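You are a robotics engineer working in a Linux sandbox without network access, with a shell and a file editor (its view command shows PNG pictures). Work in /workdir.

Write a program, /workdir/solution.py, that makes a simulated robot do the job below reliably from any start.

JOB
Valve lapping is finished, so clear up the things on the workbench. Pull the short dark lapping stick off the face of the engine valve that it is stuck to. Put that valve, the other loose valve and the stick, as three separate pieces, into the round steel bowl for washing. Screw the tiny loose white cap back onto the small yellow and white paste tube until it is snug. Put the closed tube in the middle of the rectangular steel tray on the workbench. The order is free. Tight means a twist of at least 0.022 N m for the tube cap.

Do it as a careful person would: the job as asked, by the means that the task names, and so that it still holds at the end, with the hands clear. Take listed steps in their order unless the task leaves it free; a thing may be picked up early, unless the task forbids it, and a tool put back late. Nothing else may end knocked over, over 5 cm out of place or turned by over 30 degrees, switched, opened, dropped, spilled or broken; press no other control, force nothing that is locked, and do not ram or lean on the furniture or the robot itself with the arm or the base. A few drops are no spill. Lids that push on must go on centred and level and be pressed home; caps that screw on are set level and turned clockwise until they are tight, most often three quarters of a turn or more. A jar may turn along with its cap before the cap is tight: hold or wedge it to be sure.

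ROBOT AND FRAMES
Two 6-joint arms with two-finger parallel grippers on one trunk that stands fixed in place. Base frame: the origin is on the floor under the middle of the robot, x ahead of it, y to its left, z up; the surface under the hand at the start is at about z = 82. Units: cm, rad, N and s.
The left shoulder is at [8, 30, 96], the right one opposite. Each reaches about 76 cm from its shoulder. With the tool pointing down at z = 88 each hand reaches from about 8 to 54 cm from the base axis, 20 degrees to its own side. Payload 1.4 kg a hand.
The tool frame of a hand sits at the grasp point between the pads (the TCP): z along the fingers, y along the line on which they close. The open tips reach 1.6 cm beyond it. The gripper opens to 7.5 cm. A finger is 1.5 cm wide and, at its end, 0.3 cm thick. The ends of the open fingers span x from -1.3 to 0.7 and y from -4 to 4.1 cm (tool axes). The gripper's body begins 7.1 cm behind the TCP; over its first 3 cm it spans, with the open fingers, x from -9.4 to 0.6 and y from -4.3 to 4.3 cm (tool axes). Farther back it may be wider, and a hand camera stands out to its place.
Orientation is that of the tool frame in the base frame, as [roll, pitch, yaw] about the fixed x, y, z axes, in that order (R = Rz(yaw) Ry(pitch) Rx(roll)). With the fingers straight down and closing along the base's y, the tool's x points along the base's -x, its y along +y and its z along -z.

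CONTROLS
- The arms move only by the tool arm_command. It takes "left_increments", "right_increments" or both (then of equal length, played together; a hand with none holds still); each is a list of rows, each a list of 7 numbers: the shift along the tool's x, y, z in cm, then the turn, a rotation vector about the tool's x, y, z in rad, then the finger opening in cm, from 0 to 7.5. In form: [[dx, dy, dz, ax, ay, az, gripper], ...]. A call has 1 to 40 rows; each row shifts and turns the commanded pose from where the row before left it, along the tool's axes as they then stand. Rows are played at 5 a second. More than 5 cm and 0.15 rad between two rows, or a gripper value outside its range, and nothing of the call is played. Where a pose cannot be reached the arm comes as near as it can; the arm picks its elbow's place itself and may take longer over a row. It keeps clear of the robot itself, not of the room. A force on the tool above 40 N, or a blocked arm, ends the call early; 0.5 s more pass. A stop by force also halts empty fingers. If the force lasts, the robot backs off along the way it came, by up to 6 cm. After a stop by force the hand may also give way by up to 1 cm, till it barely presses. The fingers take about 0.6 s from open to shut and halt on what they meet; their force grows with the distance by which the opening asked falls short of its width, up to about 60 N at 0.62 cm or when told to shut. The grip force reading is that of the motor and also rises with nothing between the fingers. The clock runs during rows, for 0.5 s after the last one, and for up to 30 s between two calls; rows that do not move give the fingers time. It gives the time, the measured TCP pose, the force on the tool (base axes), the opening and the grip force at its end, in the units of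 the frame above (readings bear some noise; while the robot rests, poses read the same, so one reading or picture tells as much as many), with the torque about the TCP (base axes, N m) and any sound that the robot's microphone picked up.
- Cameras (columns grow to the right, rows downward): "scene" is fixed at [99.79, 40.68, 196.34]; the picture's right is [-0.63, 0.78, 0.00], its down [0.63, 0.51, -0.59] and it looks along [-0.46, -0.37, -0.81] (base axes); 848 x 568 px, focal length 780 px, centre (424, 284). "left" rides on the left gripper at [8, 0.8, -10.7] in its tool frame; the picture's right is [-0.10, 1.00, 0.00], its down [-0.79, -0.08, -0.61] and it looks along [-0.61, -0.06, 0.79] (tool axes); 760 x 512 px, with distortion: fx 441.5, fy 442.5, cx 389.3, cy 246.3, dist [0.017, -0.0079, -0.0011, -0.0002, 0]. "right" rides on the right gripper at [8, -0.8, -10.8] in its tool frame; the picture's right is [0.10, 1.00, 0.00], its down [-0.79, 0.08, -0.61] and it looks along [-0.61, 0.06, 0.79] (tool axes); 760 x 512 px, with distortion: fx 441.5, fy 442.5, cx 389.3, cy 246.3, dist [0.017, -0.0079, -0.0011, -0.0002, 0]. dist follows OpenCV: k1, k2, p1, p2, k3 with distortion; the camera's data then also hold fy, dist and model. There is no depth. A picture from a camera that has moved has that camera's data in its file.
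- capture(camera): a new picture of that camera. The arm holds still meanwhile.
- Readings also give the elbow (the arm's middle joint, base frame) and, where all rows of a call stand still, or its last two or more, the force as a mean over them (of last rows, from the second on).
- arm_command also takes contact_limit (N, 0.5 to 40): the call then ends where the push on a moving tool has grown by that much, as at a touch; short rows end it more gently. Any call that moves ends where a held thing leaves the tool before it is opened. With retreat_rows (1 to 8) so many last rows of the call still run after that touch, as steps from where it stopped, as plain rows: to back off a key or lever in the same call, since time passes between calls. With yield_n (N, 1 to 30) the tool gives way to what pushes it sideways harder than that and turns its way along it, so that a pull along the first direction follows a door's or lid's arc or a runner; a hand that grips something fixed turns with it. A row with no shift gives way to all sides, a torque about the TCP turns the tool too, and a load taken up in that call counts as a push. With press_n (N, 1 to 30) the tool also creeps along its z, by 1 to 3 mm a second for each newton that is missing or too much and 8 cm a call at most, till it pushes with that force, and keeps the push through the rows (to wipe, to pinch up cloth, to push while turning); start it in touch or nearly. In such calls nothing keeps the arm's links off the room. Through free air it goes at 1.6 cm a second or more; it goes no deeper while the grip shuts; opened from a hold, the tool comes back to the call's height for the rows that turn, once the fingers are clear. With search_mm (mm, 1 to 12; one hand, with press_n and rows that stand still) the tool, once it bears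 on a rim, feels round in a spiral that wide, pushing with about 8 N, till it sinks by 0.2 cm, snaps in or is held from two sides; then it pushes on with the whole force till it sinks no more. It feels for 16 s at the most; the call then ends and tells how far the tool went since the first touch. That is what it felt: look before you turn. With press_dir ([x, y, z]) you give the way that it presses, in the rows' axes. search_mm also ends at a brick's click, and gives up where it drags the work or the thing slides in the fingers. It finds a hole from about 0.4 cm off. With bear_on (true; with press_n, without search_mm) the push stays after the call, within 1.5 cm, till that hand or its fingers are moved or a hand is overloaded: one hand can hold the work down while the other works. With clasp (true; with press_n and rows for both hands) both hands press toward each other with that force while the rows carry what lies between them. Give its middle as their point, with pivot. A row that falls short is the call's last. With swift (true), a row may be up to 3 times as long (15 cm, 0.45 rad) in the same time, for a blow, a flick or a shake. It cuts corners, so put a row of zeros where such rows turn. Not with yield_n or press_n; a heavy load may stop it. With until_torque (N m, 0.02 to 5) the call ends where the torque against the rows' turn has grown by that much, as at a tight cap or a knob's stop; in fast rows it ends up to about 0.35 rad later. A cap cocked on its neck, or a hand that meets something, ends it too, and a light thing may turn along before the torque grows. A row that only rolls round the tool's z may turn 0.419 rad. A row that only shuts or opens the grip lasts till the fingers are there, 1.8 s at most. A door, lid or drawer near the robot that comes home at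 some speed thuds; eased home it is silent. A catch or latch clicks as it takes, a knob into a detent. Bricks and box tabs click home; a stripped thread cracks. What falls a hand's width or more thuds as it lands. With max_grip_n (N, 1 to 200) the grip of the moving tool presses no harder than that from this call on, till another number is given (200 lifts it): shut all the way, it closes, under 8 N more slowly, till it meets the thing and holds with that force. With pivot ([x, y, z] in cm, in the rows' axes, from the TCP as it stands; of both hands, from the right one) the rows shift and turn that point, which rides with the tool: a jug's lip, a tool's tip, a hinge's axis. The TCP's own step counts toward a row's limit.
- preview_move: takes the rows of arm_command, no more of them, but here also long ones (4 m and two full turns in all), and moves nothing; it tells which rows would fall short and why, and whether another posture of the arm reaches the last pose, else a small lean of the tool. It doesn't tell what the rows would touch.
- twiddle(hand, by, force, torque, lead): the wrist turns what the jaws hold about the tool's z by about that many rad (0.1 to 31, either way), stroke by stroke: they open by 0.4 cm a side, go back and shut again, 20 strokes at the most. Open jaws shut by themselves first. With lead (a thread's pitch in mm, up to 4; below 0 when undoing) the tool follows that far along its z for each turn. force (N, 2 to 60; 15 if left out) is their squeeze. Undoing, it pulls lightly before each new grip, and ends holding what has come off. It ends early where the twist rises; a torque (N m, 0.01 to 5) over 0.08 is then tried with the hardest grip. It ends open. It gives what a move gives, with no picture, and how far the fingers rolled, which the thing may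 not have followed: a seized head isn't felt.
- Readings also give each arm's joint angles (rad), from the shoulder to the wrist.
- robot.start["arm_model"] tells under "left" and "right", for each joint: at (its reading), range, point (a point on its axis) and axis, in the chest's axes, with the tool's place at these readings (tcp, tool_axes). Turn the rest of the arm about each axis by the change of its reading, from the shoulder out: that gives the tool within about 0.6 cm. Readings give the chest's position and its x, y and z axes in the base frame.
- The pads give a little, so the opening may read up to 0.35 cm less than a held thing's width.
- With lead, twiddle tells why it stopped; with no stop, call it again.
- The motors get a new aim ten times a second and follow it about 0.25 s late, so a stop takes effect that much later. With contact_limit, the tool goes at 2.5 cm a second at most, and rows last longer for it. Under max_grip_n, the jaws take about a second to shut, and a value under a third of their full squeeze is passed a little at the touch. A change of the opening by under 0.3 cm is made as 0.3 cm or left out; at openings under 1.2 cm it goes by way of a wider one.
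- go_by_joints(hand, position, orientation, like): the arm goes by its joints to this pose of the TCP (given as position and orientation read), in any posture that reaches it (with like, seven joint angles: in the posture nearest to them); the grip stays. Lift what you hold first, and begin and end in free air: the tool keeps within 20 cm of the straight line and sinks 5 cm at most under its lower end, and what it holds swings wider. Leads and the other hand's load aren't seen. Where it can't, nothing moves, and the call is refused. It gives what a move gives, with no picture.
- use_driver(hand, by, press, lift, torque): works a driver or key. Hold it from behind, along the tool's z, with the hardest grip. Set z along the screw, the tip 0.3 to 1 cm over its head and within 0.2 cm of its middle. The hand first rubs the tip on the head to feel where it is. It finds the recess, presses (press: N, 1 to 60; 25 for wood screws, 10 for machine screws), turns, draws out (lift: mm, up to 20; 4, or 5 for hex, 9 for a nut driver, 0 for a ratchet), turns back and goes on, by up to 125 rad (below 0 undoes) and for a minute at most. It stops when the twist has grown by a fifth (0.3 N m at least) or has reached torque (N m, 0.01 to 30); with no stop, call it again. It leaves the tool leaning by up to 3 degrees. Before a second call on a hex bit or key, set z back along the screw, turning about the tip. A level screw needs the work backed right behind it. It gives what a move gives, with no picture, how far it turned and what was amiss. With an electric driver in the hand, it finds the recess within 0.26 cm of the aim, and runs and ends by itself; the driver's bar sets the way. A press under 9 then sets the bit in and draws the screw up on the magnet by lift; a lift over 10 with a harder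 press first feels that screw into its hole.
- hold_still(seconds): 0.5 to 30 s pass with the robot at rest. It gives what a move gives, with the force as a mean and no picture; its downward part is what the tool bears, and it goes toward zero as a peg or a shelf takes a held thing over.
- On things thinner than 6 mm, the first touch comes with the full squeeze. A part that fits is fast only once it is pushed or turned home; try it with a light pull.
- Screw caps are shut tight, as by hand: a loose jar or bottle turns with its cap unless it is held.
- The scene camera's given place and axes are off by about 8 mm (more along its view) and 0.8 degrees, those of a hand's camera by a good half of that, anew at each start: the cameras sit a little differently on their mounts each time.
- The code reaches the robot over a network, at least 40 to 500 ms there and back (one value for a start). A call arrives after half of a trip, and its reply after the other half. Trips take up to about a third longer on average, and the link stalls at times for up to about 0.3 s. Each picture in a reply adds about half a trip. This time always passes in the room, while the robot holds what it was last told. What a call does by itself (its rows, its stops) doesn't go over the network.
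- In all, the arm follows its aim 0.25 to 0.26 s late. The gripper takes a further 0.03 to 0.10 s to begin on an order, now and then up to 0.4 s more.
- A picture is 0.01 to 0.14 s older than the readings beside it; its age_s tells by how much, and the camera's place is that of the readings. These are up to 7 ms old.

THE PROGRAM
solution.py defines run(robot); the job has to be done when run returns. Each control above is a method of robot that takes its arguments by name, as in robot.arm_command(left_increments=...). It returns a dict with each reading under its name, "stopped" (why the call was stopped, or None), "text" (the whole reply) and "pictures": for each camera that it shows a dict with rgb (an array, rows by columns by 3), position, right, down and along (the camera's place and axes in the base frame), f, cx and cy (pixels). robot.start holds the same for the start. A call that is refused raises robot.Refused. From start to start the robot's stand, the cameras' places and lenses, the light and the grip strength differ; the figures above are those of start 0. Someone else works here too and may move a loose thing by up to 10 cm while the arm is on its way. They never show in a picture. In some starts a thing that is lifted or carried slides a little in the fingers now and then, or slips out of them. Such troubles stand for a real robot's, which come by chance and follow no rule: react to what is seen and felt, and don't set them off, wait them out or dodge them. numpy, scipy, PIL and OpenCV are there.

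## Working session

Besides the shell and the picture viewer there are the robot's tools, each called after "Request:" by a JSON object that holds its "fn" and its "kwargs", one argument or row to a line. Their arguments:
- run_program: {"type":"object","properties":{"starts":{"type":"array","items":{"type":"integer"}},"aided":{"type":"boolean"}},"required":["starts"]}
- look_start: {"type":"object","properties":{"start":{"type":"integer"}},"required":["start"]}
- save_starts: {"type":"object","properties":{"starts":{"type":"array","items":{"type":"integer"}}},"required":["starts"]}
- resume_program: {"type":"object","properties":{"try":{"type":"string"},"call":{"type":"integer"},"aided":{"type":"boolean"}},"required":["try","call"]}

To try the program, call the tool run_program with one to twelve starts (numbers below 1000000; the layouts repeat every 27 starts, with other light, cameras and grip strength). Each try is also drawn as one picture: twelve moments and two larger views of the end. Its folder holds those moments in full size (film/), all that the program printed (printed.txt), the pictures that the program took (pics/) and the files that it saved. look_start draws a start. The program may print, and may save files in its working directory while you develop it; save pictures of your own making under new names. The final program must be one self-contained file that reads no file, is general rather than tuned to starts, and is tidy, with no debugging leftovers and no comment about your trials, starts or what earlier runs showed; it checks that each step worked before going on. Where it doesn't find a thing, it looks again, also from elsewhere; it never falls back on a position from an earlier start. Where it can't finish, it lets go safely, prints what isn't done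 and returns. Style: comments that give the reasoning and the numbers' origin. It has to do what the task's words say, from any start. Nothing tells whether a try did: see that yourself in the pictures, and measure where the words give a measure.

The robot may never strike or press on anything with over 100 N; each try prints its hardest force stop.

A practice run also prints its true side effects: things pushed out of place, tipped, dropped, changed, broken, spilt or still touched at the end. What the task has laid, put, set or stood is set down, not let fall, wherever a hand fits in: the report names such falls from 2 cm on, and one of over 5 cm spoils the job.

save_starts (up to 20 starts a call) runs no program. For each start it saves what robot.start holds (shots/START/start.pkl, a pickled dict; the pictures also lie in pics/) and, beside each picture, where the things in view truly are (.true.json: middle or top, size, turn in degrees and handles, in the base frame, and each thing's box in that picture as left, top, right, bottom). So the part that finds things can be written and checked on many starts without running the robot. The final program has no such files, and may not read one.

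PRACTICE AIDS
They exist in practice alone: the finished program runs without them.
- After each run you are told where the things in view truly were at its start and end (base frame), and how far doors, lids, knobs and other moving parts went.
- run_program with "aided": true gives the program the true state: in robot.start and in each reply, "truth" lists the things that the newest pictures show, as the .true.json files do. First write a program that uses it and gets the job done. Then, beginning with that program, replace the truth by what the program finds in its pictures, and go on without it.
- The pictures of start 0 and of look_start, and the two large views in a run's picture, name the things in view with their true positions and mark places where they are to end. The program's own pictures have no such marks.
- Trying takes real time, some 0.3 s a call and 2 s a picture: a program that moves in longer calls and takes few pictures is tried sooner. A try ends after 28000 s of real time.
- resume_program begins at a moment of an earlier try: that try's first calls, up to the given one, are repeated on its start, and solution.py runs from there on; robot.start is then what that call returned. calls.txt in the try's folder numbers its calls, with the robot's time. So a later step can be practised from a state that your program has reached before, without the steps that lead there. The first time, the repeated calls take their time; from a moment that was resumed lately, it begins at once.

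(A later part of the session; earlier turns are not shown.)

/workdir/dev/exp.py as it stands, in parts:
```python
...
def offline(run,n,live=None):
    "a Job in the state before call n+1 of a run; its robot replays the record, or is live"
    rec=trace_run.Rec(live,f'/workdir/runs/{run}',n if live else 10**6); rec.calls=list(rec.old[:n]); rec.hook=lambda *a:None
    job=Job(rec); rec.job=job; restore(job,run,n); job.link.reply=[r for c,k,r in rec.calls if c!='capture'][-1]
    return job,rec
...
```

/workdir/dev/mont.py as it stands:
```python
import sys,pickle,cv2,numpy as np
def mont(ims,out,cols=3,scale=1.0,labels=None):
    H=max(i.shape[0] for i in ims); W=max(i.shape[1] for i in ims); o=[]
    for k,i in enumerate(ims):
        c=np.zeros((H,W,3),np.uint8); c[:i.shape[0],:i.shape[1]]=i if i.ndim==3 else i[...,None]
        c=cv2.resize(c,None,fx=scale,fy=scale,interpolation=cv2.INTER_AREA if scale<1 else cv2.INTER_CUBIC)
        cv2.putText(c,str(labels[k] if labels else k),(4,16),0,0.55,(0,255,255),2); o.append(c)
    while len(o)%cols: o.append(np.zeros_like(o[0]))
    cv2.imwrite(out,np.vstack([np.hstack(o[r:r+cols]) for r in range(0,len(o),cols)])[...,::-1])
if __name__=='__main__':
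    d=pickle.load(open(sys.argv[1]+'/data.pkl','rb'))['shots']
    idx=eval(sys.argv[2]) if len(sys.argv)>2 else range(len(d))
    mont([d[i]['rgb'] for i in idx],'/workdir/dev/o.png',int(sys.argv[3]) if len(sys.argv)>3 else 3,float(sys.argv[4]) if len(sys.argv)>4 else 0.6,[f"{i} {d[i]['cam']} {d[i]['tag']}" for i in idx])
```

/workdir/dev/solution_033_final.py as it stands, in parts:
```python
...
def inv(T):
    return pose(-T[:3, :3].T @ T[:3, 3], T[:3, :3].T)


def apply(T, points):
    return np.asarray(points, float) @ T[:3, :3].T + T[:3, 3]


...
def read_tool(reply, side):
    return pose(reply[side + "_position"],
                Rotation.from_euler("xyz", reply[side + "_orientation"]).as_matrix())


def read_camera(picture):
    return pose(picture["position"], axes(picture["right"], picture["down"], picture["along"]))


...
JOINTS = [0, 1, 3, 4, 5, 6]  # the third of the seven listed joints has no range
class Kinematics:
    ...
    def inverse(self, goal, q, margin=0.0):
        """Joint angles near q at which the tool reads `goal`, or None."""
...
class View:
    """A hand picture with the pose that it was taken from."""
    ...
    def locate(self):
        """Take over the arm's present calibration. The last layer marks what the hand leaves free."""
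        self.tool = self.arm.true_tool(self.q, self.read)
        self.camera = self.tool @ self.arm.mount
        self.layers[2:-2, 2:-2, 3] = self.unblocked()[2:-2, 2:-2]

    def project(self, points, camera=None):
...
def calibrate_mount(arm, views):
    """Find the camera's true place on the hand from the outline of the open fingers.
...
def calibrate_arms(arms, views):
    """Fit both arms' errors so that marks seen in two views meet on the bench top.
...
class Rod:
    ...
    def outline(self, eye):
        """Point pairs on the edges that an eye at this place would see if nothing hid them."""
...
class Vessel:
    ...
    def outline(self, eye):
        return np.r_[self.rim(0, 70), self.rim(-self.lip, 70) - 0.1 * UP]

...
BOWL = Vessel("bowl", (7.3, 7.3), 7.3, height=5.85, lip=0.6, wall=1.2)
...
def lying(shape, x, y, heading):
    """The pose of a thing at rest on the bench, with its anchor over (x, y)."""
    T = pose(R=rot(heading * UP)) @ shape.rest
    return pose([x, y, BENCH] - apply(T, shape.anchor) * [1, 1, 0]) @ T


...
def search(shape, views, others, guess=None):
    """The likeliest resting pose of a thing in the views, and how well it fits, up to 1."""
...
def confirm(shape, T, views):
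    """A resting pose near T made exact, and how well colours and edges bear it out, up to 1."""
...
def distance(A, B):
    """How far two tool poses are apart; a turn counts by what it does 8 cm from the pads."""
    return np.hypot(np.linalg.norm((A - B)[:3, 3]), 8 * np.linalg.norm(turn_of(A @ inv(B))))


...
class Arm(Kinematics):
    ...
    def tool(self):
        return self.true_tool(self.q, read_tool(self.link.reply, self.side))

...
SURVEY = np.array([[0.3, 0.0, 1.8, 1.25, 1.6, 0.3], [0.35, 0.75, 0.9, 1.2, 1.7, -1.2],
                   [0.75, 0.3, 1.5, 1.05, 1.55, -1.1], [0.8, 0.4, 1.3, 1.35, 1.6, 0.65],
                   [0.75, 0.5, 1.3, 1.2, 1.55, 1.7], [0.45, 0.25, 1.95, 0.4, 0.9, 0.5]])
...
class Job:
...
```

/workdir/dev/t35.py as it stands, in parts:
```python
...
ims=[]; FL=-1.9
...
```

```bash
cd /workdir; ls runs/033_start541/pics | grep png | tail -32 | tr '\n' ' '; sed -n '150,226p' runs/033_start541/calls.txt | awk '{printf "%s:%s:%s ", $1,$2,substr($4,1,1)}'; python3 - <<'EOF'
import sys,glob,cv2; sys.path.insert(0,'/workdir/dev'); from mont import mont
fs=sorted(glob.glob('/workdir/runs/033_start541/pics/*.png'))
fs=[f for f in fs if 116<=int(f.split('/')[-1][:3])<=165][:12]
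mont([cv2.imread(f)[...,::-1] for f in fs],'/workdir/dev/o.png',4,.5,[f.split('/')[-1] for f in fs])
EOF
```

```text
102_left.png 105_left.png 107_left.png 109_left.png 111_left.png 114_left.png 125_left.png 128_left.png 130_left.png 133_left.png 138_left.png 140_left.png 142_left.png 144_left.png 160_left.png 164_left.png 166_left.png 168_left.png 170_left.png 172_left.png 183_left.png 189_left.png 191_left.png 193_left.png 204_left.png 209_left.png 212_left.png 222_left.png 228_left.png 238_left.png 244_left.png 254_left.png 150:355.3:a 151:356.7:a 152:358.1:a 153:359.6:a 154:361.3:a 155:361.6:c 156:365.5:a 157:366.9:a 158:368.2:a 159:370.3:a 160:370.6:c 161:375.3:a 162:375.7:c 163:381.5:a 164:381.8:c 165:384.5:a 166:385.9:a 167:387.5:a 168:389.0:a 169:390.4:a 170:391.8:a 171:393.2:a 172:394.6:a 173:396.6:a 174:396.9:c 175:400.1:a 176:401.5:a 177:402.7:a 178:404.6:a 179:404.8:c 180:410.7:a 181:411.1:c 182:413.8:a 183:415.4:a 184:416.8:a 185:418.2:a 186:419.7:a 187:421.0:a 188:422.4:a 189:423.8:a 190:426.0:a 191:426.3:c 192:430.1:a 193:431.5:a 194:432.7:a 195:434.7:a 196:435.0:c 197:438.0:a 198:439.6:a 199:441.2:a 200:442.8:a 201:444.1:a 202:445.6:a 203:447.0:a 204:448.4:a 205:450.7:a 206:451.0:c 207:454.8:a 208:456.2:a 209:457.4:a 210:463.2:a 211:463.5:c 212:466.4:a 213:467.8:a 214:469.1:a 215:470.5:a 216:471.9:a 217:473.3:a 218:475.1:a 219:476.6:a 220:478.3:a 221:478.5:c 222:482.0:a 223:483.5:a 224:484.7:a 225:489.3:a 
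```

View /workdir/dev/o.png

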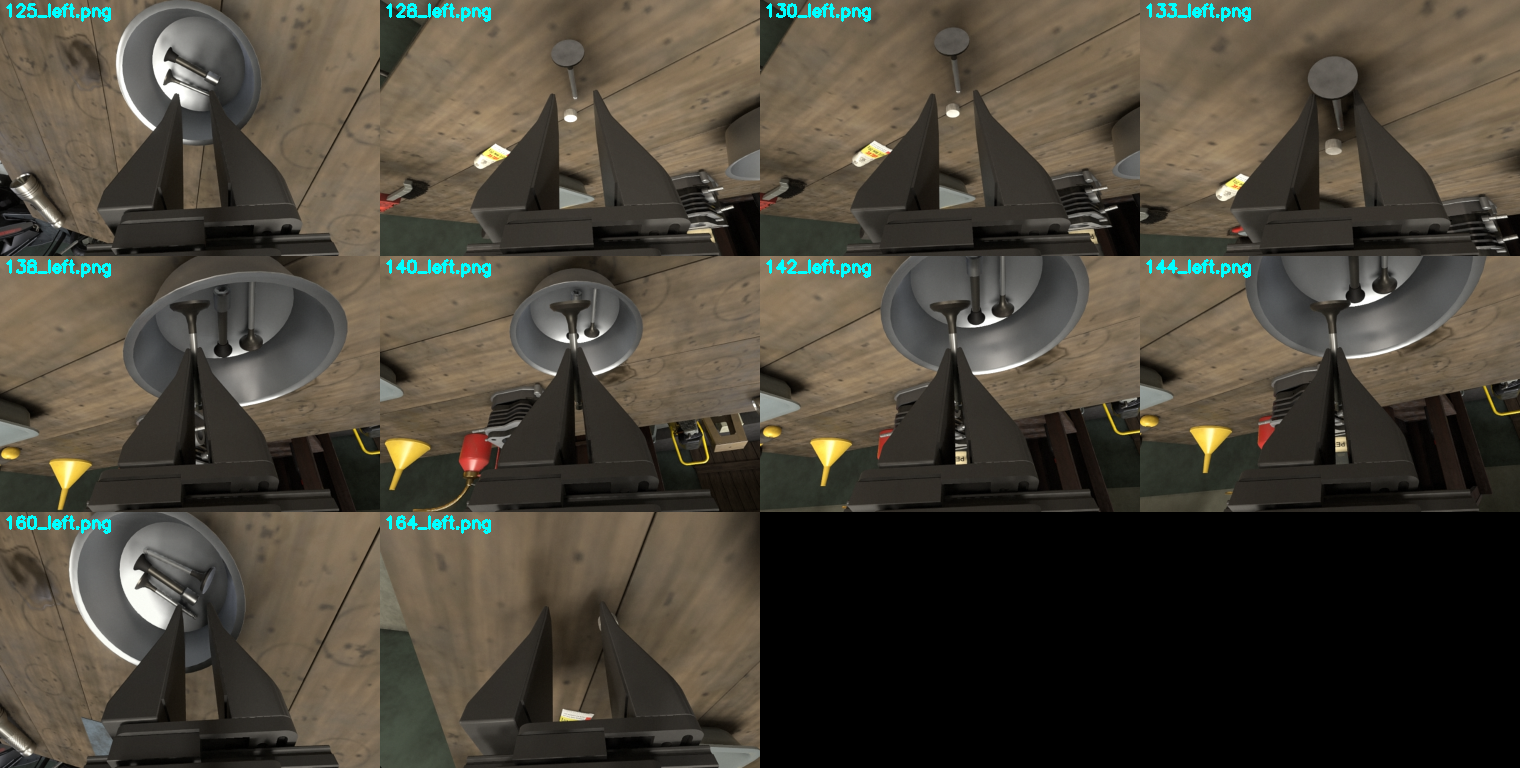

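Request:
{"fn": "save_starts", "kwargs": {
  "starts": [541]
}}

```text
shots/541: start.pkl, pics/000_scene.true.json, pics/000_right.true.json, pics/000_left.true.json
```

```bash
cd /workdir; cat runs/033_start541/pics/138_left.json | head -c 600; echo; cat > dev/unrec.py <<'EOF'
"rebuild a Job's calibration from the pictures of a run without rec.pkl (needs save_starts)"
import sys,glob,json,pickle; sys.path.insert(0,'/workdir/dev'); from prog import *
np.set_printoptions(precision=2,suppress=True,linewidth=200)
class Fake:
    Refused=RuntimeError
def load(run,s):
    r=Fake(); r.start=pickle.load(open(f'/workdir/shots/{s}/start.pkl','rb')); job=Job(r)
    files={int(f.split('/')[-1][:3]):f for f in sorted(glob.glob(f'/workdir/runs/{run}/pics/*.png')) if '/000_' not in f}
    def view(n,opening,q=None):
        f=files[n]; p=json.load(open(f[:-3]+'json')); p['rgb']=cv2.imread(f)[...,::-1].copy(); arm=job.left if 'left' in f else job.right
        return View(p,arm,np.array([.3,.7,1.3,1.1,1.57,0]) if q is None else q,opening)
    views=[view(n,7.5,SURVEY[i%6]) for i,n in enumerate(list(files)[:12])]
    for arm in job.arms: calibrate_mount(arm,[v for v in views if v.arm is arm])
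    for v in views: v.locate()
    print(calibrate_arms(job.arms,views)); return job,view,files
EOF
cat > dev/t57.py <<'EOF'
from unrec import *
job,view,files=load('033_start541',541); L=job.left
guess=lying(BOWL,63,18,0)
for n,w in ((109,.7),(111,.7),(114,.7),(125,1.9),(128,2.4),(130,2.4),(133,2.4),(138,.4),(140,.4),(142,.4),(144,.4),(160,1.6),(164,3.2),(172,3.2),(183,3.2)):
    v=view(n,w); T,fit=search(BOWL,[v],{},guess) if n not in(128,130,133) and n<164 else (None,0)
    print(n,'tool',v.tool[:3,3],'z',v.tool[:3,2],'q',v.q,'bowl',None if T is None else T[:3,3],round(fit,2))
    if fit>.55: guess=T
EOF
cd dev; python3 t57.py
```

```text
{"position": [50.94, 21.26, 99.25], "right": [0.4705, 0.8787, 0.0811], "down": [0.2334, -0.2125, 0.9489], "along": [0.851, -0.4276, -0.3051], "f": 441.5, "cx": 389.3, "cy": 246.3, "fy": 442.5, "dist": [0.017, -0.0079, -0.0011, -0.0002, 0], "model": "radial", "age_s": 0.09}
2308
109 tool [61.98 19.88 93.16] z [ 0.54  0.12 -0.83] q [ 0.3   0.99  0.6   0.91  1.82 -0.11] bowl [62.81 19.52 82.  ] 0.53
111 tool [53.25 21.58 97.72] z [ 0.31 -0.05 -0.95] q [0.21 0.79 0.71 1.21 1.56 0.  ] bowl [61.47 20.15 82.  ] 0.93
114 tool [61.9  19.85 93.39] z [ 0.54  0.12 -0.83] q [ 0.3   0.97  0.62  0.9   1.82 -0.1 ] bowl [62.25 19.66 82.  ] 0.86
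125 tool [58.08 17.61 96.5 ] z [ 0.28 -0.05 -0.96] q [0.19 0.73 0.93 1.06 1.55 1.92] bowl [61.47 20.17 82.  ] 0.88
128 tool [35.56  7.74 89.63] z [ 0.29 -0.19 -0.94] q [0.68 0.26 1.85 0.57 1.58 0.07] bowl None 0
130 tool [36.21  6.81 89.46] z [ 0.29 -0.18 -0.94] q [0.69 0.3  1.8  0.58 1.58 0.08] bowl None 0
133 tool [37.84  5.64 83.94] z [ 0.29 -0.19 -0.94] q [0.69 0.45 1.83 0.4  1.58 0.08] bowl None 0
138 tool [60.3  18.38 93.33] z [ 0.44 -0.16 -0.88] q [ 0.24  0.96  0.6   0.98  1.49 -0.16] bowl [ 72.59 -31.51  82.  ] 0.45
140 tool [53.01 21.71 97.29] z [ 0.29 -0.05 -0.96] q [0.21 0.79 0.73 1.21 1.57 0.  ] bowl [60.34 20.31 82.  ] 0.88
142 tool [58.85 18.52 92.91] z [ 0.4  -0.15 -0.91] q [ 0.24  0.94  0.65  1.01  1.49 -0.15] bowl [61.7  19.61 82.  ] 0.84
144 tool [60.74 17.79 93.12] z [ 0.46 -0.16 -0.87] q [ 0.25  0.97  0.61  0.95  1.5  -0.16] bowl [62.01 19.55 82.  ] 0.81
160 tool [55.16 18.   92.07] z [ 0.24 -0.04 -0.97] q [0.19 0.63 1.26 0.88 1.55 1.92] bowl [59.47 19.7  82.  ] 0.8
164 tool [40.26  2.89 85.86] z [ 0.06 -0.03 -1.  ] q [ 0.76  0.81  1.16  1.    1.58 -0.52] bowl None 0
172 tool [40.04  2.86 85.75] z [ 0.06 -0.03 -1.  ] q [ 0.77  0.8   1.17  1.    1.58 -0.52] bowl None 0
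183 tool [41.83  2.31 83.47] z [ 0. -0. -1.] q [ 0.75  0.98  0.94  1.1   1.56 -0.54] bowl None 0
```

```bash
cd /workdir; ls runs/033_start541/film; cat > dev/t58.py <<'EOF'
from unrec import *
from mont import mont
job,view,files=load('033_start541',541); L=job.left; ims=[]
for n,w,g in ((111,.7,(61.47,20.15)),(140,.4,(60.34,20.31)),(138,.4,(62,19.6)),(144,.4,(62,19.55))):
    v=view(n,w); T,fit=confirm(BOWL,lying(BOWL,*g,0),[v]); print(n,T[:3,3],fit); im=cv2.imread(files[n])[...,::-1].copy()
    for p in v.project(apply(T,BOWL.outline(None)[:,0])): cv2.circle(im,tuple(int(a) for a in p),1,(0,255,0),-1)
    ims.append(im[:330,130:700])
f=sorted(glob.glob('/workdir/runs/033_start541/film/*'))[8]; im=cv2.imread(f)[...,::-1]; print(f,im.shape); ims.append(cv2.resize(im[-220:,230:610],(570,330)))
mont(ims,'/workdir/dev/o.png',3,.9,['111','140','138','144','294s'])
EOF
cd dev; python3 t58.py
```

```text
00_0s.png
01_27s.png
02_49s.png
03_113s.png
04_139s.png
05_168s.png
06_203s.png
07_242s.png
08_294s.png
09_368s.png
10_433s.png
11_489s.png
2308
111 [61.44 20.16 82.  ] 0.9176151448242137
140 [60.03 20.38 82.  ] 0.9268135290149948
138 [62.13 19.99 82.  ] 0.07770314157417248
144 [62.   19.55 82.  ] 0.8042101498091202
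/workdir/runs/033_start541/film/08_294s.png (400, 640, 3)
```

View /workdir/dev/o.png

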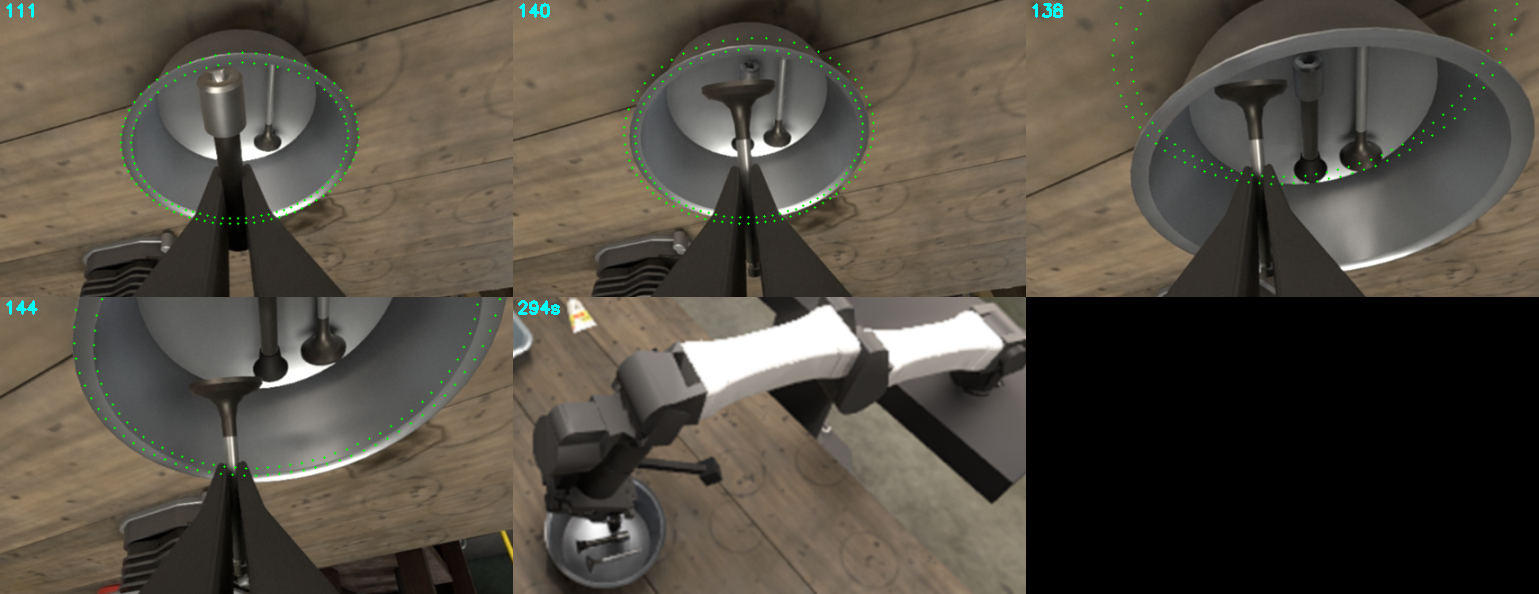

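```bash
cd /workdir; cat > dev/t59.py <<'EOF'
import sys,glob,pickle; sys.path.insert(0,'/workdir/dev'); from prog import *
np.set_printoptions(precision=2,suppress=True,linewidth=200)
for run in sorted(glob.glob('/workdir/runs/03[012]_*')):
    st,c=pickle.load(open(run+'/rec.pkl','rb')); out=[]; gaps=[]; notes=[]
    job=Job(type('R',(),{'start':st})())
    for i,(n,k,r) in enumerate(c):
        notes+=[(i+1,a) for a in r if 'reach' in a]
        if n=='capture' and c[i-1][0]=='arm_command':
            side=k['camera']; arm=job.left if side=='left' else job.right
            A=read_tool(c[i-1][2],side); B=read_camera(r['pictures'][side])@inv(arm.given_mount)
            out.append((round(float(distance(A,B)),2),i+1,c[i-1][2][side+'_joint angles'][3]))
            if 'time' in r: gaps.append(r['time']-c[i-1][2]['time'])
    print(run[-12:],'gap %.2f'%np.median(gaps) if gaps else list(r),sorted(out)[::-1][:4],notes)
EOF
python3 dev/t59.py; grep -h "! " runs/0*/log.txt | grep reach | head
```

```text
030_start100 ['stopped', 'text', 'time', 'left_position', 'left_orientation', 'left_wrist_force', 'left_ft_torque', 'left_width', 'left_grasp_force', 'left_joint angles', 'left_elbow', 'right_position', 'right_orientation', 'right_wrist_force', 'right_ft_torque', 'right_width', 'right_grasp_force', 'right_joint angles', 'right_elbow', "right joints allow a turn about the tool's z of", 'chest position', 'chest axes', 'truth', 'pictures'] [(0.31, 231, 0.833), (0.3, 241, 0.833), (0.27, 243, 0.833), (0.26, 229, 0.829)] []
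030_start101 ['stopped', 'text', 'time', 'left_position', 'left_orientation', 'left_wrist_force', 'left_ft_torque', 'left_width', 'left_grasp_force', 'left_joint angles', 'left_elbow', 'right_position', 'right_orientation', 'right_wrist_force', 'right_ft_torque', 'right_width', 'right_grasp_force', 'right_joint angles', 'right_elbow', "right joints allow a turn about the tool's z of", 'chest position', 'chest axes', 'truth', 'pictures'] [(0.41, 294, 0.621), (0.22, 285, 1.21), (0.2, 306, 1.157), (0.19, 189, 1.641)] []
030_start102 ['stopped', 'text', 'time', 'left_position', 'left_orientation', 'left_wrist_force', 'left_ft_torque', 'left_width', 'left_grasp_force', 'left_joint angles', 'left_elbow', 'right_position', 'right_orientation', 'right_wrist_force', 'right_ft_torque', 'right_width', 'right_grasp_force', 'right_joint angles', 'right_elbow', "right joints allow a turn about the tool's z of", 'chest position', 'chest axes', 'truth', 'pictures'] [(0.26, 6, 1.494), (0.25, 260, 1.068), (0.24, 142, 1.286), (0.23, 4, 0.89)] []
030_start103 ['stopped', 'text', 'time', 'left_position', 'left_orientation', 'left_wrist_force', 'left_ft_torque', 'left_width', 'left_grasp_force', 'left_joint angles', 'left_elbow', 'right_position', 'right_orientation', 'right_wrist_force', 'right_ft_torque', 'right_width', 'right_grasp_force', 'right_joint angles', 'right_elbow', "right joints allow a turn about the tool's z of", 'chest position', 'chest axes', 'truth', 'pictures'] [(0.22, 288, 0.897), (0.2, 6, 1.503), (0.19, 4, 0.876), (0.18, 280, 0.653)] []
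030_start104 ['stopped', 'text', 'time', 'left_position', 'left_orientation', 'left_wrist_force', 'left_ft_torque', 'left_width', 'left_grasp_force', 'left_joint angles', 'left_elbow', 'right_position', 'right_orientation', 'right_wrist_force', 'right_ft_torque', 'right_width', 'right_grasp_force', 'right_joint angles', 'right_elbow', "right joints allow a turn about the tool's z of", 'chest position', 'chest axes', 'truth', 'pictures'] [(0.24, 260, 1.103), (0.23, 253, 0.667), (0.23, 6, 1.508), (0.19, 190, 1.323)] []
030_start105 ['stopped', 'text', 'time', 'left_position', 'left_orientation', 'left_wrist_force', 'left_ft_torque', 'left_width', 'left_grasp_force', 'left_joint angles', 'left_elbow', 'right_position', 'right_orientation', 'right_wrist_force', 'right_ft_torque', 'right_width', 'right_grasp_force', 'right_joint angles', 'right_elbow', "left joints allow a turn about the tool's z of", 'chest position', 'chest axes', 'truth', 'pictures'] [(0.14, 124, 1.293), (0.14, 6, 1.492), (0.13, 121, 1.133), (0.13, 4, 0.906)] []
031_start110 ['stopped', 'text', 'time', 'left_position', 'left_orientation', 'left_wrist_force', 'left_ft_torque', 'left_width', 'left_grasp_force', 'left_joint angles', 'left_elbow', 'right_position', 'right_orientation', 'right_wrist_force', 'right_ft_torque', 'right_width', 'right_grasp_force', 'right_joint angles', 'right_elbow', "right joints allow a turn about the tool's z of", 'chest position', 'chest axes', 'truth', 'pictures'] [(0.25, 4, 0.908), (0.22, 205, 0.808), (0.19, 19, 1.499), (0.18, 108, 0.833)] []
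031_start111 ['stopped', 'text', 'time', 'left_position', 'left_orientation', 'left_wrist_force', 'left_ft_torque', 'left_width', 'left_grasp_force', 'left_joint angles', 'left_elbow', 'right_position', 'right_orientation', 'right_wrist_force', 'right_ft_torque', 'right_width', 'right_grasp_force', 'right_joint angles', 'right_elbow', "right joints allow a turn about the tool's z of", 'chest position', 'chest axes', 'truth', 'pictures'] [(0.25, 6, 1.508), (0.24, 211, 1.52), (0.22, 121, 1.534), (0.22, 118, 1.379)] []
031_start112 ['stopped', 'text', 'time', 'left_position', 'left_orientation', 'left_wrist_force', 'left_ft_torque', 'left_width', 'left_grasp_force', 'left_joint angles', 'left_elbow', 'right_position', 'right_orientation', 'right_wrist_force', 'right_ft_torque', 'right_width', 'right_grasp_force', 'right_joint angles', 'right_elbow', "right joints allow a turn about the tool's z of", 'chest position', 'chest axes', 'truth', 'pictures'] [(0.39, 77, 0.614), (0.18, 119, 1.848), (0.17, 116, 1.724), (0.17, 114, 1.7)] []
031_start113 ['stopped', 'text', 'time', 'left_position', 'left_orientation', 'left_wrist_force', 'left_ft_torque', 'left_width', 'left_grasp_force', 'left_joint angles', 'left_elbow', 'right_position', 'right_orientation', 'right_wrist_force', 'right_ft_torque', 'right_width', 'right_grasp_force', 'right_joint angles', 'right_elbow', "right joints allow a turn about the tool's z of", 'chest position', 'chest axes', 'truth', 'pictures'] [(0.29, 220, 1.094), (0.23, 6, 1.499), (0.22, 4, 0.904), (0.21, 212, 0.674)] []
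031_start114 ['stopped', 'text', 'time', 'left_position', 'left_orientation', 'left_wrist_force', 'left_ft_torque', 'left_width', 'left_grasp_force', 'left_joint angles', 'left_elbow', 'right_position', 'right_orientation', 'right_wrist_force', 'right_ft_torque', 'right_width', 'right_grasp_force', 'right_joint angles', 'right_elbow', "right joints allow a turn about the tool's z of", 'chest position', 'chest axes', 'truth', 'pictures'] [(0.23, 6, 1.499), (0.21, 198, 1.04), (0.19, 108, 1.281), (0.18, 4, 0.906)] []
031_start115 ['stopped', 'text', 'time', 'left_position', 'left_orientation', 'left_wrist_force', 'left_ft_torque', 'left_width', 'left_grasp_force', 'left_joint angles', 'left_elbow', 'right_position', 'right_orientation', 'right_wrist_force', 'right_ft_torque', 'right_width', 'right_grasp_force', 'right_joint angles', 'right_elbow', "right joints allow a turn about the tool's z of", 'chest position', 'chest axes', 'truth', 'pictures'] [(0.29, 4, 0.906), (0.26, 214, 1.101), (0.26, 111, 0.813), (0.26, 6, 1.503)] []
031_start116 ['stopped', 'text', 'time', 'left_position', 'left_orientation', 'left_wrist_force', 'left_ft_torque', 'left_width', 'left_grasp_force', 'left_joint angles', 'left_elbow', 'right_position', 'right_orientation', 'right_wrist_force', 'right_ft_torque', 'right_width', 'right_grasp_force', 'right_joint angles', 'right_elbow', "right joints allow a turn about the tool's z of", 'chest position', 'chest axes', 'truth', 'pictures'] [(0.25, 226, 0.74), (0.2, 6, 1.508), (0.19, 128, 1.424), (0.19, 119, 1.428)] []
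031_start117 ['stopped', 'text', 'time', 'left_position', 'left_orientation', 'left_wrist_force', 'left_ft_torque', 'left_width', 'left_grasp_force', 'left_joint angles', 'left_elbow', 'right_position', 'right_orientation', 'right_wrist_force', 'right_ft_torque', 'right_width', 'right_grasp_force', 'right_joint angles', 'right_elbow', "right joints allow a turn about the tool's z of", 'chest position', 'chest axes', 'truth', 'pictures'] [(0.23, 205, 0.784), (0.21, 198, 0.62), (0.2, 114, 1.175), (0.2, 110, 0.981)] []
032_start120 ['stopped', 'text', 'time', 'left_position', 'left_orientation', 'left_wrist_force', 'left_ft_torque', 'left_width', 'left_grasp_force', 'left_joint angles', 'left_elbow', 'right_position', 'right_orientation', 'right_wrist_force', 'right_ft_torque', 'right_width', 'right_grasp_force', 'right_joint angles', 'right_elbow', "right joints allow a turn about the tool's z of", 'chest position', 'chest axes', 'truth', 'pictures'] [(0.22, 216, 0.845), (0.17, 112, 0.867), (0.16, 6, 1.515), (0.14, 84, 0.881)] []
032_start121 ['stopped', 'text', 'time', 'left_position', 'left_orientation', 'left_wrist_force', 'left_ft_torque', 'left_width', 'left_grasp_force', 'left_joint angles', 'left_elbow', 'right_position', 'right_orientation', 'right_wrist_force', 'right_ft_torque', 'right_width', 'right_grasp_force', 'right_joint angles', 'right_elbow', "right joints allow a turn about the tool's z of", 'chest position', 'chest axes', 'truth', 'pictures'] [(0.24, 203, 1.009), (0.19, 6, 1.506), (0.19, 4, 0.909), (0.18, 110, 1.426)] []
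032_start122 ['stopped', 'text', 'time', 'left_position', 'left_orientation', 'left_wrist_force', 'left_ft_torque', 'left_width', 'left_grasp_force', 'left_joint angles', 'left_elbow', 'right_position', 'right_orientation', 'right_wrist_force', 'right_ft_torque', 'right_width', 'right_grasp_force', 'right_joint angles', 'right_elbow', "right joints allow a turn about the tool's z of", 'chest position', 'chest axes', 'truth', 'pictures'] [(0.22, 224, 0.845), (0.22, 216, 0.641), (0.18, 4, 0.888), (0.17, 6, 1.508)] []
032_start123 ['stopped', 'text', 'time', 'left_position', 'left_orientation', 'left_wrist_force', 'left_ft_torque', 'left_width', 'left_grasp_force', 'left_joint angles', 'left_elbow', 'right_position', 'right_orientation', 'right_wrist_force', 'right_ft_torque', 'right_width', 'right_grasp_force', 'right_joint angles', 'right_elbow', "right joints allow a turn about the tool's z of", 'chest position', 'chest axes', 'truth', 'pictures'] [(0.25, 94, 0.632), (0.22, 241, 1.115), (0.2, 6, 1.51), (0.19, 133, 1.585)] []
032_start124 ['stopped', 'text', 'time', 'left_position', 'left_orientation', 'left_wrist_force', 'left_ft_torque', 'left_width', 'left_grasp_force', 'left_joint angles', 'left_elbow', 'right_position', 'right_orientation', 'right_wrist_force', 'right_ft_torque', 'right_width', 'right_grasp_force', 'right_joint angles', 'right_elbow', "right joints allow a turn about the tool's z of", 'chest position', 'chest axes', 'truth', 'pictures'] [(0.31, 222, 0.71), (0.23, 214, 0.681), (0.23, 128, 1.517), (0.23, 82, 0.572)] []
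032_start125 ['stopped', 'text', 'time', 'left_position', 'left_orientation', 'left_wrist_force', 'left_ft_torque', 'left_width', 'left_grasp_force', 'left_joint angles', 'left_elbow', 'right_position', 'right_orientation', 'right_wrist_force', 'right_ft_torque', 'right_width', 'right_grasp_force', 'right_joint angles', 'right_elbow', "right joints allow a turn about the tool's z of", 'chest position', 'chest axes', 'truth', 'pictures'] [(0.16, 200, 0.635), (0.15, 207, 0.756), (0.15, 6, 1.503), (0.15, 4, 0.904)] []
032_start126 ['stopped', 'text', 'time', 'left_position', 'left_orientation', 'left_wrist_force', 'left_ft_torque', 'left_width', 'left_grasp_force', 'left_joint angles', 'left_elbow', 'right_position', 'right_orientation', 'right_wrist_force', 'right_ft_torque', 'right_width', 'right_grasp_force', 'right_joint angles', 'right_elbow', "right joints allow a turn about the tool's z of", 'chest position', 'chest axes', 'truth', 'pictures'] [(0.3, 218, 0.955), (0.26, 6, 1.499), (0.23, 126, 1.506), (0.22, 123, 1.365)] []
032_start127 ['stopped', 'text', 'time', 'left_position', 'left_orientation', 'left_wrist_force', 'left_ft_torque', 'left_width', 'left_grasp_force', 'left_joint angles', 'left_elbow', 'right_position', 'right_orientation', 'right_wrist_force', 'right_ft_torque', 'right_width', 'right_grasp_force', 'right_joint angles', 'right_elbow', "right joints allow a turn about the tool's z of", 'chest position', 'chest axes', 'truth', 'pictures'] [(0.18, 215, 0.78), (0.17, 4, 0.895), (0.16, 205, 0.653), (0.16, 6, 1.503)] []
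032_start128 ['stopped', 'text', 'time', 'left_position', 'left_orientation', 'left_wrist_force', 'left_ft_torque', 'left_width', 'left_grasp_force', 'left_joint angles', 'left_elbow', 'right_position', 'right_orientation', 'right_wrist_force', 'right_ft_torque', 'right_width', 'right_grasp_force', 'right_joint angles', 'right_elbow', "right joints allow a turn about the tool's z of", 'chest position', 'chest axes', 'truth', 'pictures'] [(0.26, 208, 1.203), (0.24, 6, 1.501), (0.22, 118, 1.785), (0.22, 115, 1.653)] []
032_start129 ['stopped', 'text', 'time', 'left_position', 'left_orientation', 'left_wrist_force', 'left_ft_torque', 'left_width', 'left_grasp_force', 'left_joint angles', 'left_elbow', 'right_position', 'right_orientation', 'right_wrist_force', 'right_ft_torque', 'right_width', 'right_grasp_force', 'right_joint angles', 'right_elbow', "right joints allow a turn about the tool's z of", 'chest position', 'chest axes', 'truth', 'pictures'] [(0.18, 222, 1.052), (0.18, 6, 1.51), (0.17, 48, 1.491), (0.15, 211, 0.641)] []
109   206s    ! left hand out of reach, approached as far as the arm can row 1 (row 1: the arm can't take that pose from this posture; short by 0.0 cm and 0.07 rad)
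```

```bash
cd /workdir; for f in runs/03[12]_*/log.txt; do echo -n "${f:5:12} "; grep "search bowl" $f | awk '{gsub(/[][]/," "); printf "(%s,%s %s) ",$5,$6,$8}'; echo; done; grep -h "settle" runs/0{29,30,31,32}_*/log.txt | awk '{print $NF}' | sort | uniq -c;  grep "settle" runs/0{29,30,31,32}_*/log.txt | grep "\[8\]" | cut -c6-150 | head -20
```

```text
031_start110 (62.35,28.77 0.81) (62.44,29.01 0.87) (62.41,28.88 0.83) (62.45,28.63 0.83) (62.42,28.91 0.88) (62.46,28.96 0.86) (62.38,28.91 0.85) 
031_start111 (58.76,23.03 0.94) (58.71,23.14 0.90) (58.72,22.87 0.89) (58.69,22.9 0.86) (58.71,23.04 0.90) (58.7,23.12 0.87) (58.71,23.06 0.89) 
031_start112 (64.43,21.64 0.96) (64.63,21.78 0.82) (64.56,21.67 0.88) (64.05,21.45 0.76) (64.53,21.47 0.87) (64.64,21.72 0.78) (64.59,21.66 0.87) 
031_start113 (57.88,18.27 0.96) (57.84,18.45 0.86) (57.72,18. 0.83) (57.76,18.16 0.83) (57.8,18.34 0.87) (57.76,18.39 0.86) (57.79,18.35 0.88) 
031_start114 (63.32,17.82 0.94) (63.37,18.01 0.81) (63.32,17.9 0.85) (63.26,17.74 0.84) (63.28,17.82 0.88) (63.32,17.84 0.75) (63.29,17.84 0.82) 
031_start115 (63.96,27.21 0.92) (63.97,27.46 0.86) (63.96,27.3 0.91) (64.02,27.07 0.87) (64.,27.31 0.89) (64.01,27.29 0.82) (63.98,27.07 0.88) 
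031_start116 (59.24,24.56 0.95) (59.2,24.67 0.88) (59.19,24.34 0.86) (59.19,24.42 0.85) (59.2,24.59 0.87) (59.19,24.68 0.87) (59.19,24.6 0.86) 
031_start117 (63.57,24.09 0.97) (63.61,24.31 0.88) (63.59,24.17 0.87) (63.59,23.96 0.83) (63.57,24.16 0.85) (63.58,24.15 0.76) (63.57,23.95 0.85) 
032_start120 (63.19,27.46 0.91) (63.19,27.67 0.87) (63.21,27.48 0.88) (63.19,27.32 0.87) (63.23,27.5 0.89) (63.16,27.51 0.77) (63.21,27.31 0.88) 
032_start121 (58.84,22.03 0.96) (58.82,22.18 0.88) (58.78,21.87 0.90) (58.79,21.9 0.87) (58.78,21.99 0.90) (58.84,22.17 0.86) (58.81,22.12 0.91) 
032_start122 (62.57,24.57 0.95) (62.72,24.75 0.87) (62.66,24.68 0.89) (62.74,24.39 0.83) (62.66,24.7 0.86) (62.73,24.67 0.83) (62.63,24.65 0.84) 
032_start123 (56.98,19.03 0.97) (57.18,19.07 0.87) (56.92,18.82 0.86) (57.11,18.77 0.86) (56.97,18.98 0.88) (57.16,19.06 0.87) (56.99,19.04 0.88) 
032_start124 (64.77,14.6 0.97) (65.26,14.71 0.79) (64.78,14.67 0.89) (61.42,15.77 0.42) (64.9,14.8 0.86) (65.15,14.43 0.80) (64.76,14.62 0.89) (77.12,1.88 0.45) (64.93,14.55 0.86) (65.24,14.6 0.80) (64.7,14.56 0.88) 
032_start125 (63.89,27.91 0.85) (63.9,28.18 0.85) (63.9,27.97 0.89) (63.91,27.76 0.89) (63.86,27.96 0.92) (63.85,27.98 0.87) (63.89,27.72 0.89) 
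032_start126 (57.27,24.34 0.98) (57.31,24.43 0.87) (57.23,24.17 0.85) (57.3,24.15 0.85) (57.27,24.39 0.90) (57.35,24.41 0.86) (57.28,24.42 0.87) 
032_start127 (63.69,24.1 0.95) (63.71,24.29 0.87) (63.65,24.12 0.84) (63.72,23.95 0.84) (63.68,24.14 0.88) (63.68,24.16 0.80) (63.61,23.87 0.84) 
032_start128 (57.18,17.21 0.97) (57.21,17.36 0.86) (57.1,17.01 0.85) (57.07,17.04 0.87) (57.17,17.27 0.89) (57.13,17.31 0.86) (57.19,17.25 0.86) 
032_start129 (63.11,17.51 0.95) (63.14,17.76 0.86) (63.14,17.52 0.90) (63.1,17.42 0.89) (63.13,17.54 0.88) (63.13,17.59 0.77) (63.12,17.53 0.92) 
    671 [1]
    144 [2]
     58 [3]
     29 [4]
      8 [5]
      5 [6]
      1 [7]
      8 [8]
029_start18/log.txt: 67   166s    settle right [41.39 -0.13 86.61] miss [0.06 0.08 0.09] [ 0.2 -0.3 -0. ] q [0.38 0.67 1.69 0.34 0.76 0.62] [8]
030_start103/log.txt: 66   185s    settle right [41.41 -0.07 86.55] miss [ 0.07 -0.09 -0.08] [-0.   0.1 -0.3] q [0.41 0.7  1.65 0.31 0.76 0.66] [
030_start104/log.txt: 80   192s    settle right [41.2   0.28 86.85] miss [-0.01  0.02  0.11] [-0.  -0.  -0.1] q [0.43 0.69 1.64 0.3  0.81 0.59] [
031_start111/log.txt: 66   173s    settle right [41.34 -0.04 86.53] miss [ 0.02 -0.02 -0.08] [-0. -0.  0.] q [0.42 0.68 1.67 0.35 0.77 0.54] [8]
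032_start120/log.txt:138   365s    settle left [33.62  3.75 97.17] miss [-0.14 -0.    0.01] [ 0.2  0.2 -0.2] q [0.63 0.27 1.58 0.99 1.43 0.51] [8
032_start122/log.txt: 67   173s    settle right [41.62 -0.12 86.42] miss [0.04 0.13 0.2 ] [ 0.1 -0.2  0.4] q [0.37 0.73 1.61 0.41 0.71 0.64] [8]
032_start123/log.txt: 79   192s    settle right [41.4   0.08 86.61] miss [-0.04  0.05 -0.03] [ 0.1 -0.1  0.1] q [0.4  0.72 1.61 0.37 0.75 0.58] [
032_start125/log.txt: 67   172s    settle right [41.37 -0.07 86.84] miss [-0.1   0.02 -0.08] [-0.1  0.   0.2] q [0.41 0.67 1.68 0.36 0.76 0.61] [
```

```bash
cd /workdir; sed -n '/stow left stick/,/take left freed/p' runs/032_start124/log.txt | cut -c1-160 | head -24; cat > dev/t60.py <<'EOF'
import sys; sys.path.insert(0,'/workdir/dev'); from exp import *
from mont import mont
np.set_printoptions(precision=2,suppress=True,linewidth=200)
run='032_start124'; st,c=pickle.load(open(f'/workdir/runs/{run}/rec.pkl','rb')); ims=[];names=[]
for n in map(int,sys.argv[1:]):
    job,rec=offline(run,n-1); L=job.left; q0=L.q; qc=L.inverse(L.commanded,q0,-.3); v=L.view(); p=c[n-1][2]['pictures']['left']
    print(n,'rows',len(c[n-2][1]['left_increments']),'dt',round(c[n-2][2]['time']-[r for k,_,r in c[:n-2] if k!='capture'][-1]['time'],1),'cmd',qc,'reply',q0,'capture',np.array(c[n-1][2]['left_joint angles'])[JOINTS],'view',v.q,'age',p.get('age_s'),'F',c[n-2][2]['left_wrist_force'],c[n-1][2]['left_wrist_force'])
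    im=p['rgb'].copy()
    for x in v.project(apply(job.known[BOWL],BOWL.outline(None)[:,0])): cv2.circle(im,tuple(int(a) for a in x),1,(0,255,0),-1)
    ims.append(im[:380,100:720]); names.append(str(n))
mont(ims,'/workdir/dev/o.png',3,.8,names)
EOF
python3 dev/t60.py $(grep "search bowl" runs/032_start124/log.txt | awk '{print $1}' | sed -n '2p;4p;6p;8p;10p')
```

```text
 75   186s stow left stick bowl 0.00
 75   186s take left stick
 75   186s put_into left bowl 0.00
 78   197s    search bowl [61.42 15.77  0.  ] 0.42 [0]
 78   197s find bowl
 78   197s look_at [64.78 14.67 82.  ] 30
 80   200s    search bowl [64.9 14.8  0. ] 0.86 [0]
 82   206s    search bowl [65.15 14.43  0.  ] 0.80 [0]
 82   206s set_down left T[65.09 14.39 85.44] x[-0.77  0.28 -0.56] 8.35
 84   210s    settle left [65.09 14.39 86.44] miss [-0.01  0.11 -0.09] [-0.4 -1.7 -0.1] q [ 0.24  1.12  0.68  0.82  1.69 -0.06] [2]
 86   213s    fingers left w 1.88 [1]
 88   215s seen_in bowl stick
 88   215s look_at [65.15 14.43 82.  ] 28 -2
 90   222s    search bowl [64.76 14.62  0.  ] 0.89 [0]
 90   222s    on_floor stick [ 0.65 -0.03  1.23 -0.28] 0.55 [0]
 90   222s    on_floor loose valve [ 1.48  1.85  1.14 -0.49] 0.62 [0]
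 90   222s    (negative test)
 90   222s    on_floor freed valve [ 0.79 -0.7   1.22 -0.21] 0.17 [0]
 90   222s stow left freed valve bowl -2.20
 90   222s take left freed valveTraceback (most recent call last):
  File "/workdir/dev/t60.py", line 7, in <module>
    print(n,'rows',len(c[n-2][1]['left_increments']),'dt',round(c[n-2][2]['time']-[r for k,_,r in c[:n-2] if k!='capture'][-1]['time'],1),'cmd',qc,'reply',q0,'capture',np.array(c[n-1][2]['left_joint angles'])[JOINTS],'view',v.q,'age',p.get('age_s'),'F',c[n-2][2]['left_wrist_force'],c[n-1][2]['left_wrist_force'])
                                                                                                                                                                                 ~~~~~~~~~^^^^^^^^^^^^^^^^^^^^^
KeyError: 'left_joint angles'
```

View /workdir/dev/o.png

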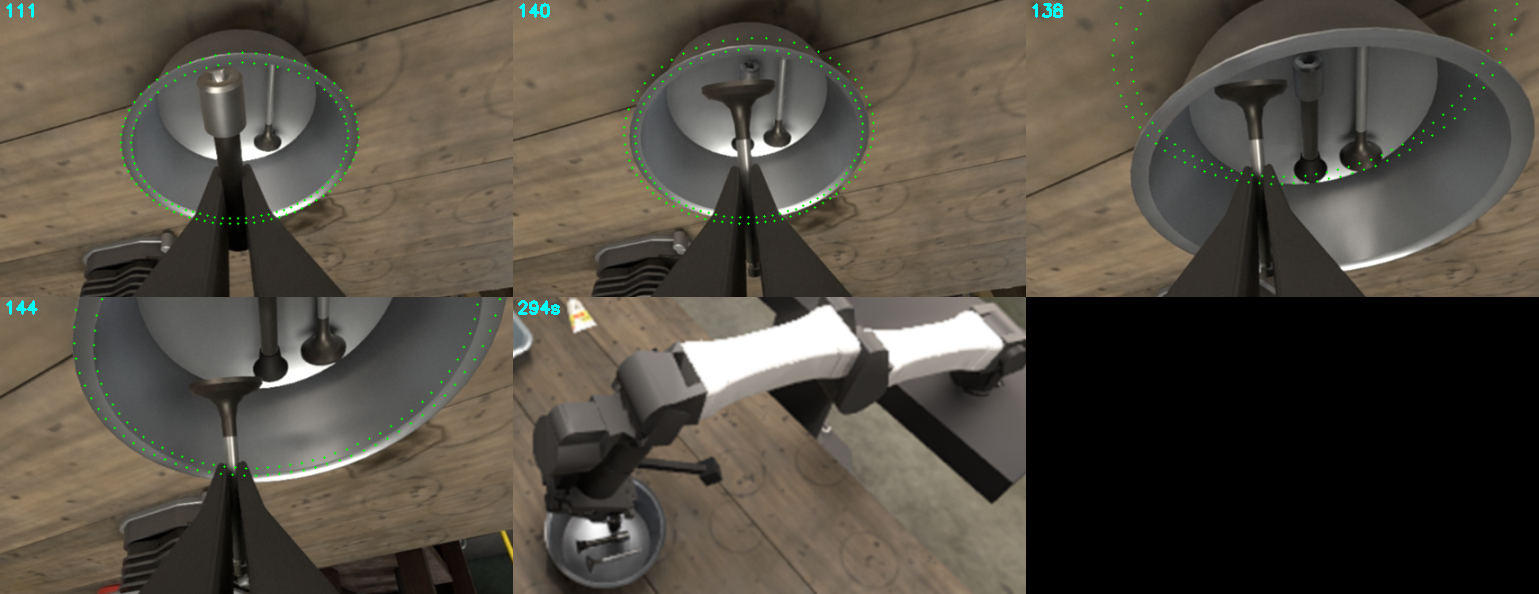

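```bash
cd /workdir; sed -i "s/'capture',np.array(c\[n-1\]\[2\]\['left_joint angles'\])\[JOINTS\],//; s/,c\[n-1\]\[2\]\['left_wrist_force'\])/)/" dev/t60.py; python3 dev/t60.py $(grep "search bowl" runs/032_start124/log.txt | awk '{print $1}' | sed -n '2p;4p;6p;8p;10p')
```

```text
35 rows 24 dt 7.3 cmd [ 0.21  0.98  0.67  0.94  1.73 -0.01] reply [ 0.21  0.98  0.65  0.95  1.73 -0.  ] view [ 0.21  0.98  0.65  0.95  1.73 -0.  ] age 0.017 F [1.8, -0.7, 2.1]
78 rows 16 dt 3.9 cmd [ 0.24  1.    0.65  0.89  1.7  -0.07] reply [ 0.24  0.98  0.67  0.88  1.69 -0.07] view [ 0.24  0.98  0.67  0.88  1.69 -0.07] age 0.026 F [9.0, -2.3, 2.3]
82 rows 6 dt 6.0 cmd [ 0.24  1.01  0.64  0.89  1.7  -0.07] reply [ 0.24  1.03  0.57  0.92  1.69 -0.06] view [ 0.24  1.02  0.57  0.92  1.69 -0.07] age 0.033 F [-2.1, 1.5, 1.5]
101 rows 14 dt 5.7 cmd [ 0.19  1.02  0.6   0.98  1.41 -0.02] reply [ 0.19  1.01  0.6   0.98  1.42 -0.01] view [ 0.19  1.    0.6   0.98  1.42 -0.01] age 0.04 F [-1.8, -0.3, 1.6]
105 rows 6 dt 5.4 cmd [ 0.19  1.    0.64  0.93  1.41 -0.02] reply [ 0.2   0.98  0.67  0.91  1.42 -0.02] view [ 0.2   0.98  0.68  0.91  1.42 -0.02] age 0.043 F [7.1, -1.6, 1.4]
```

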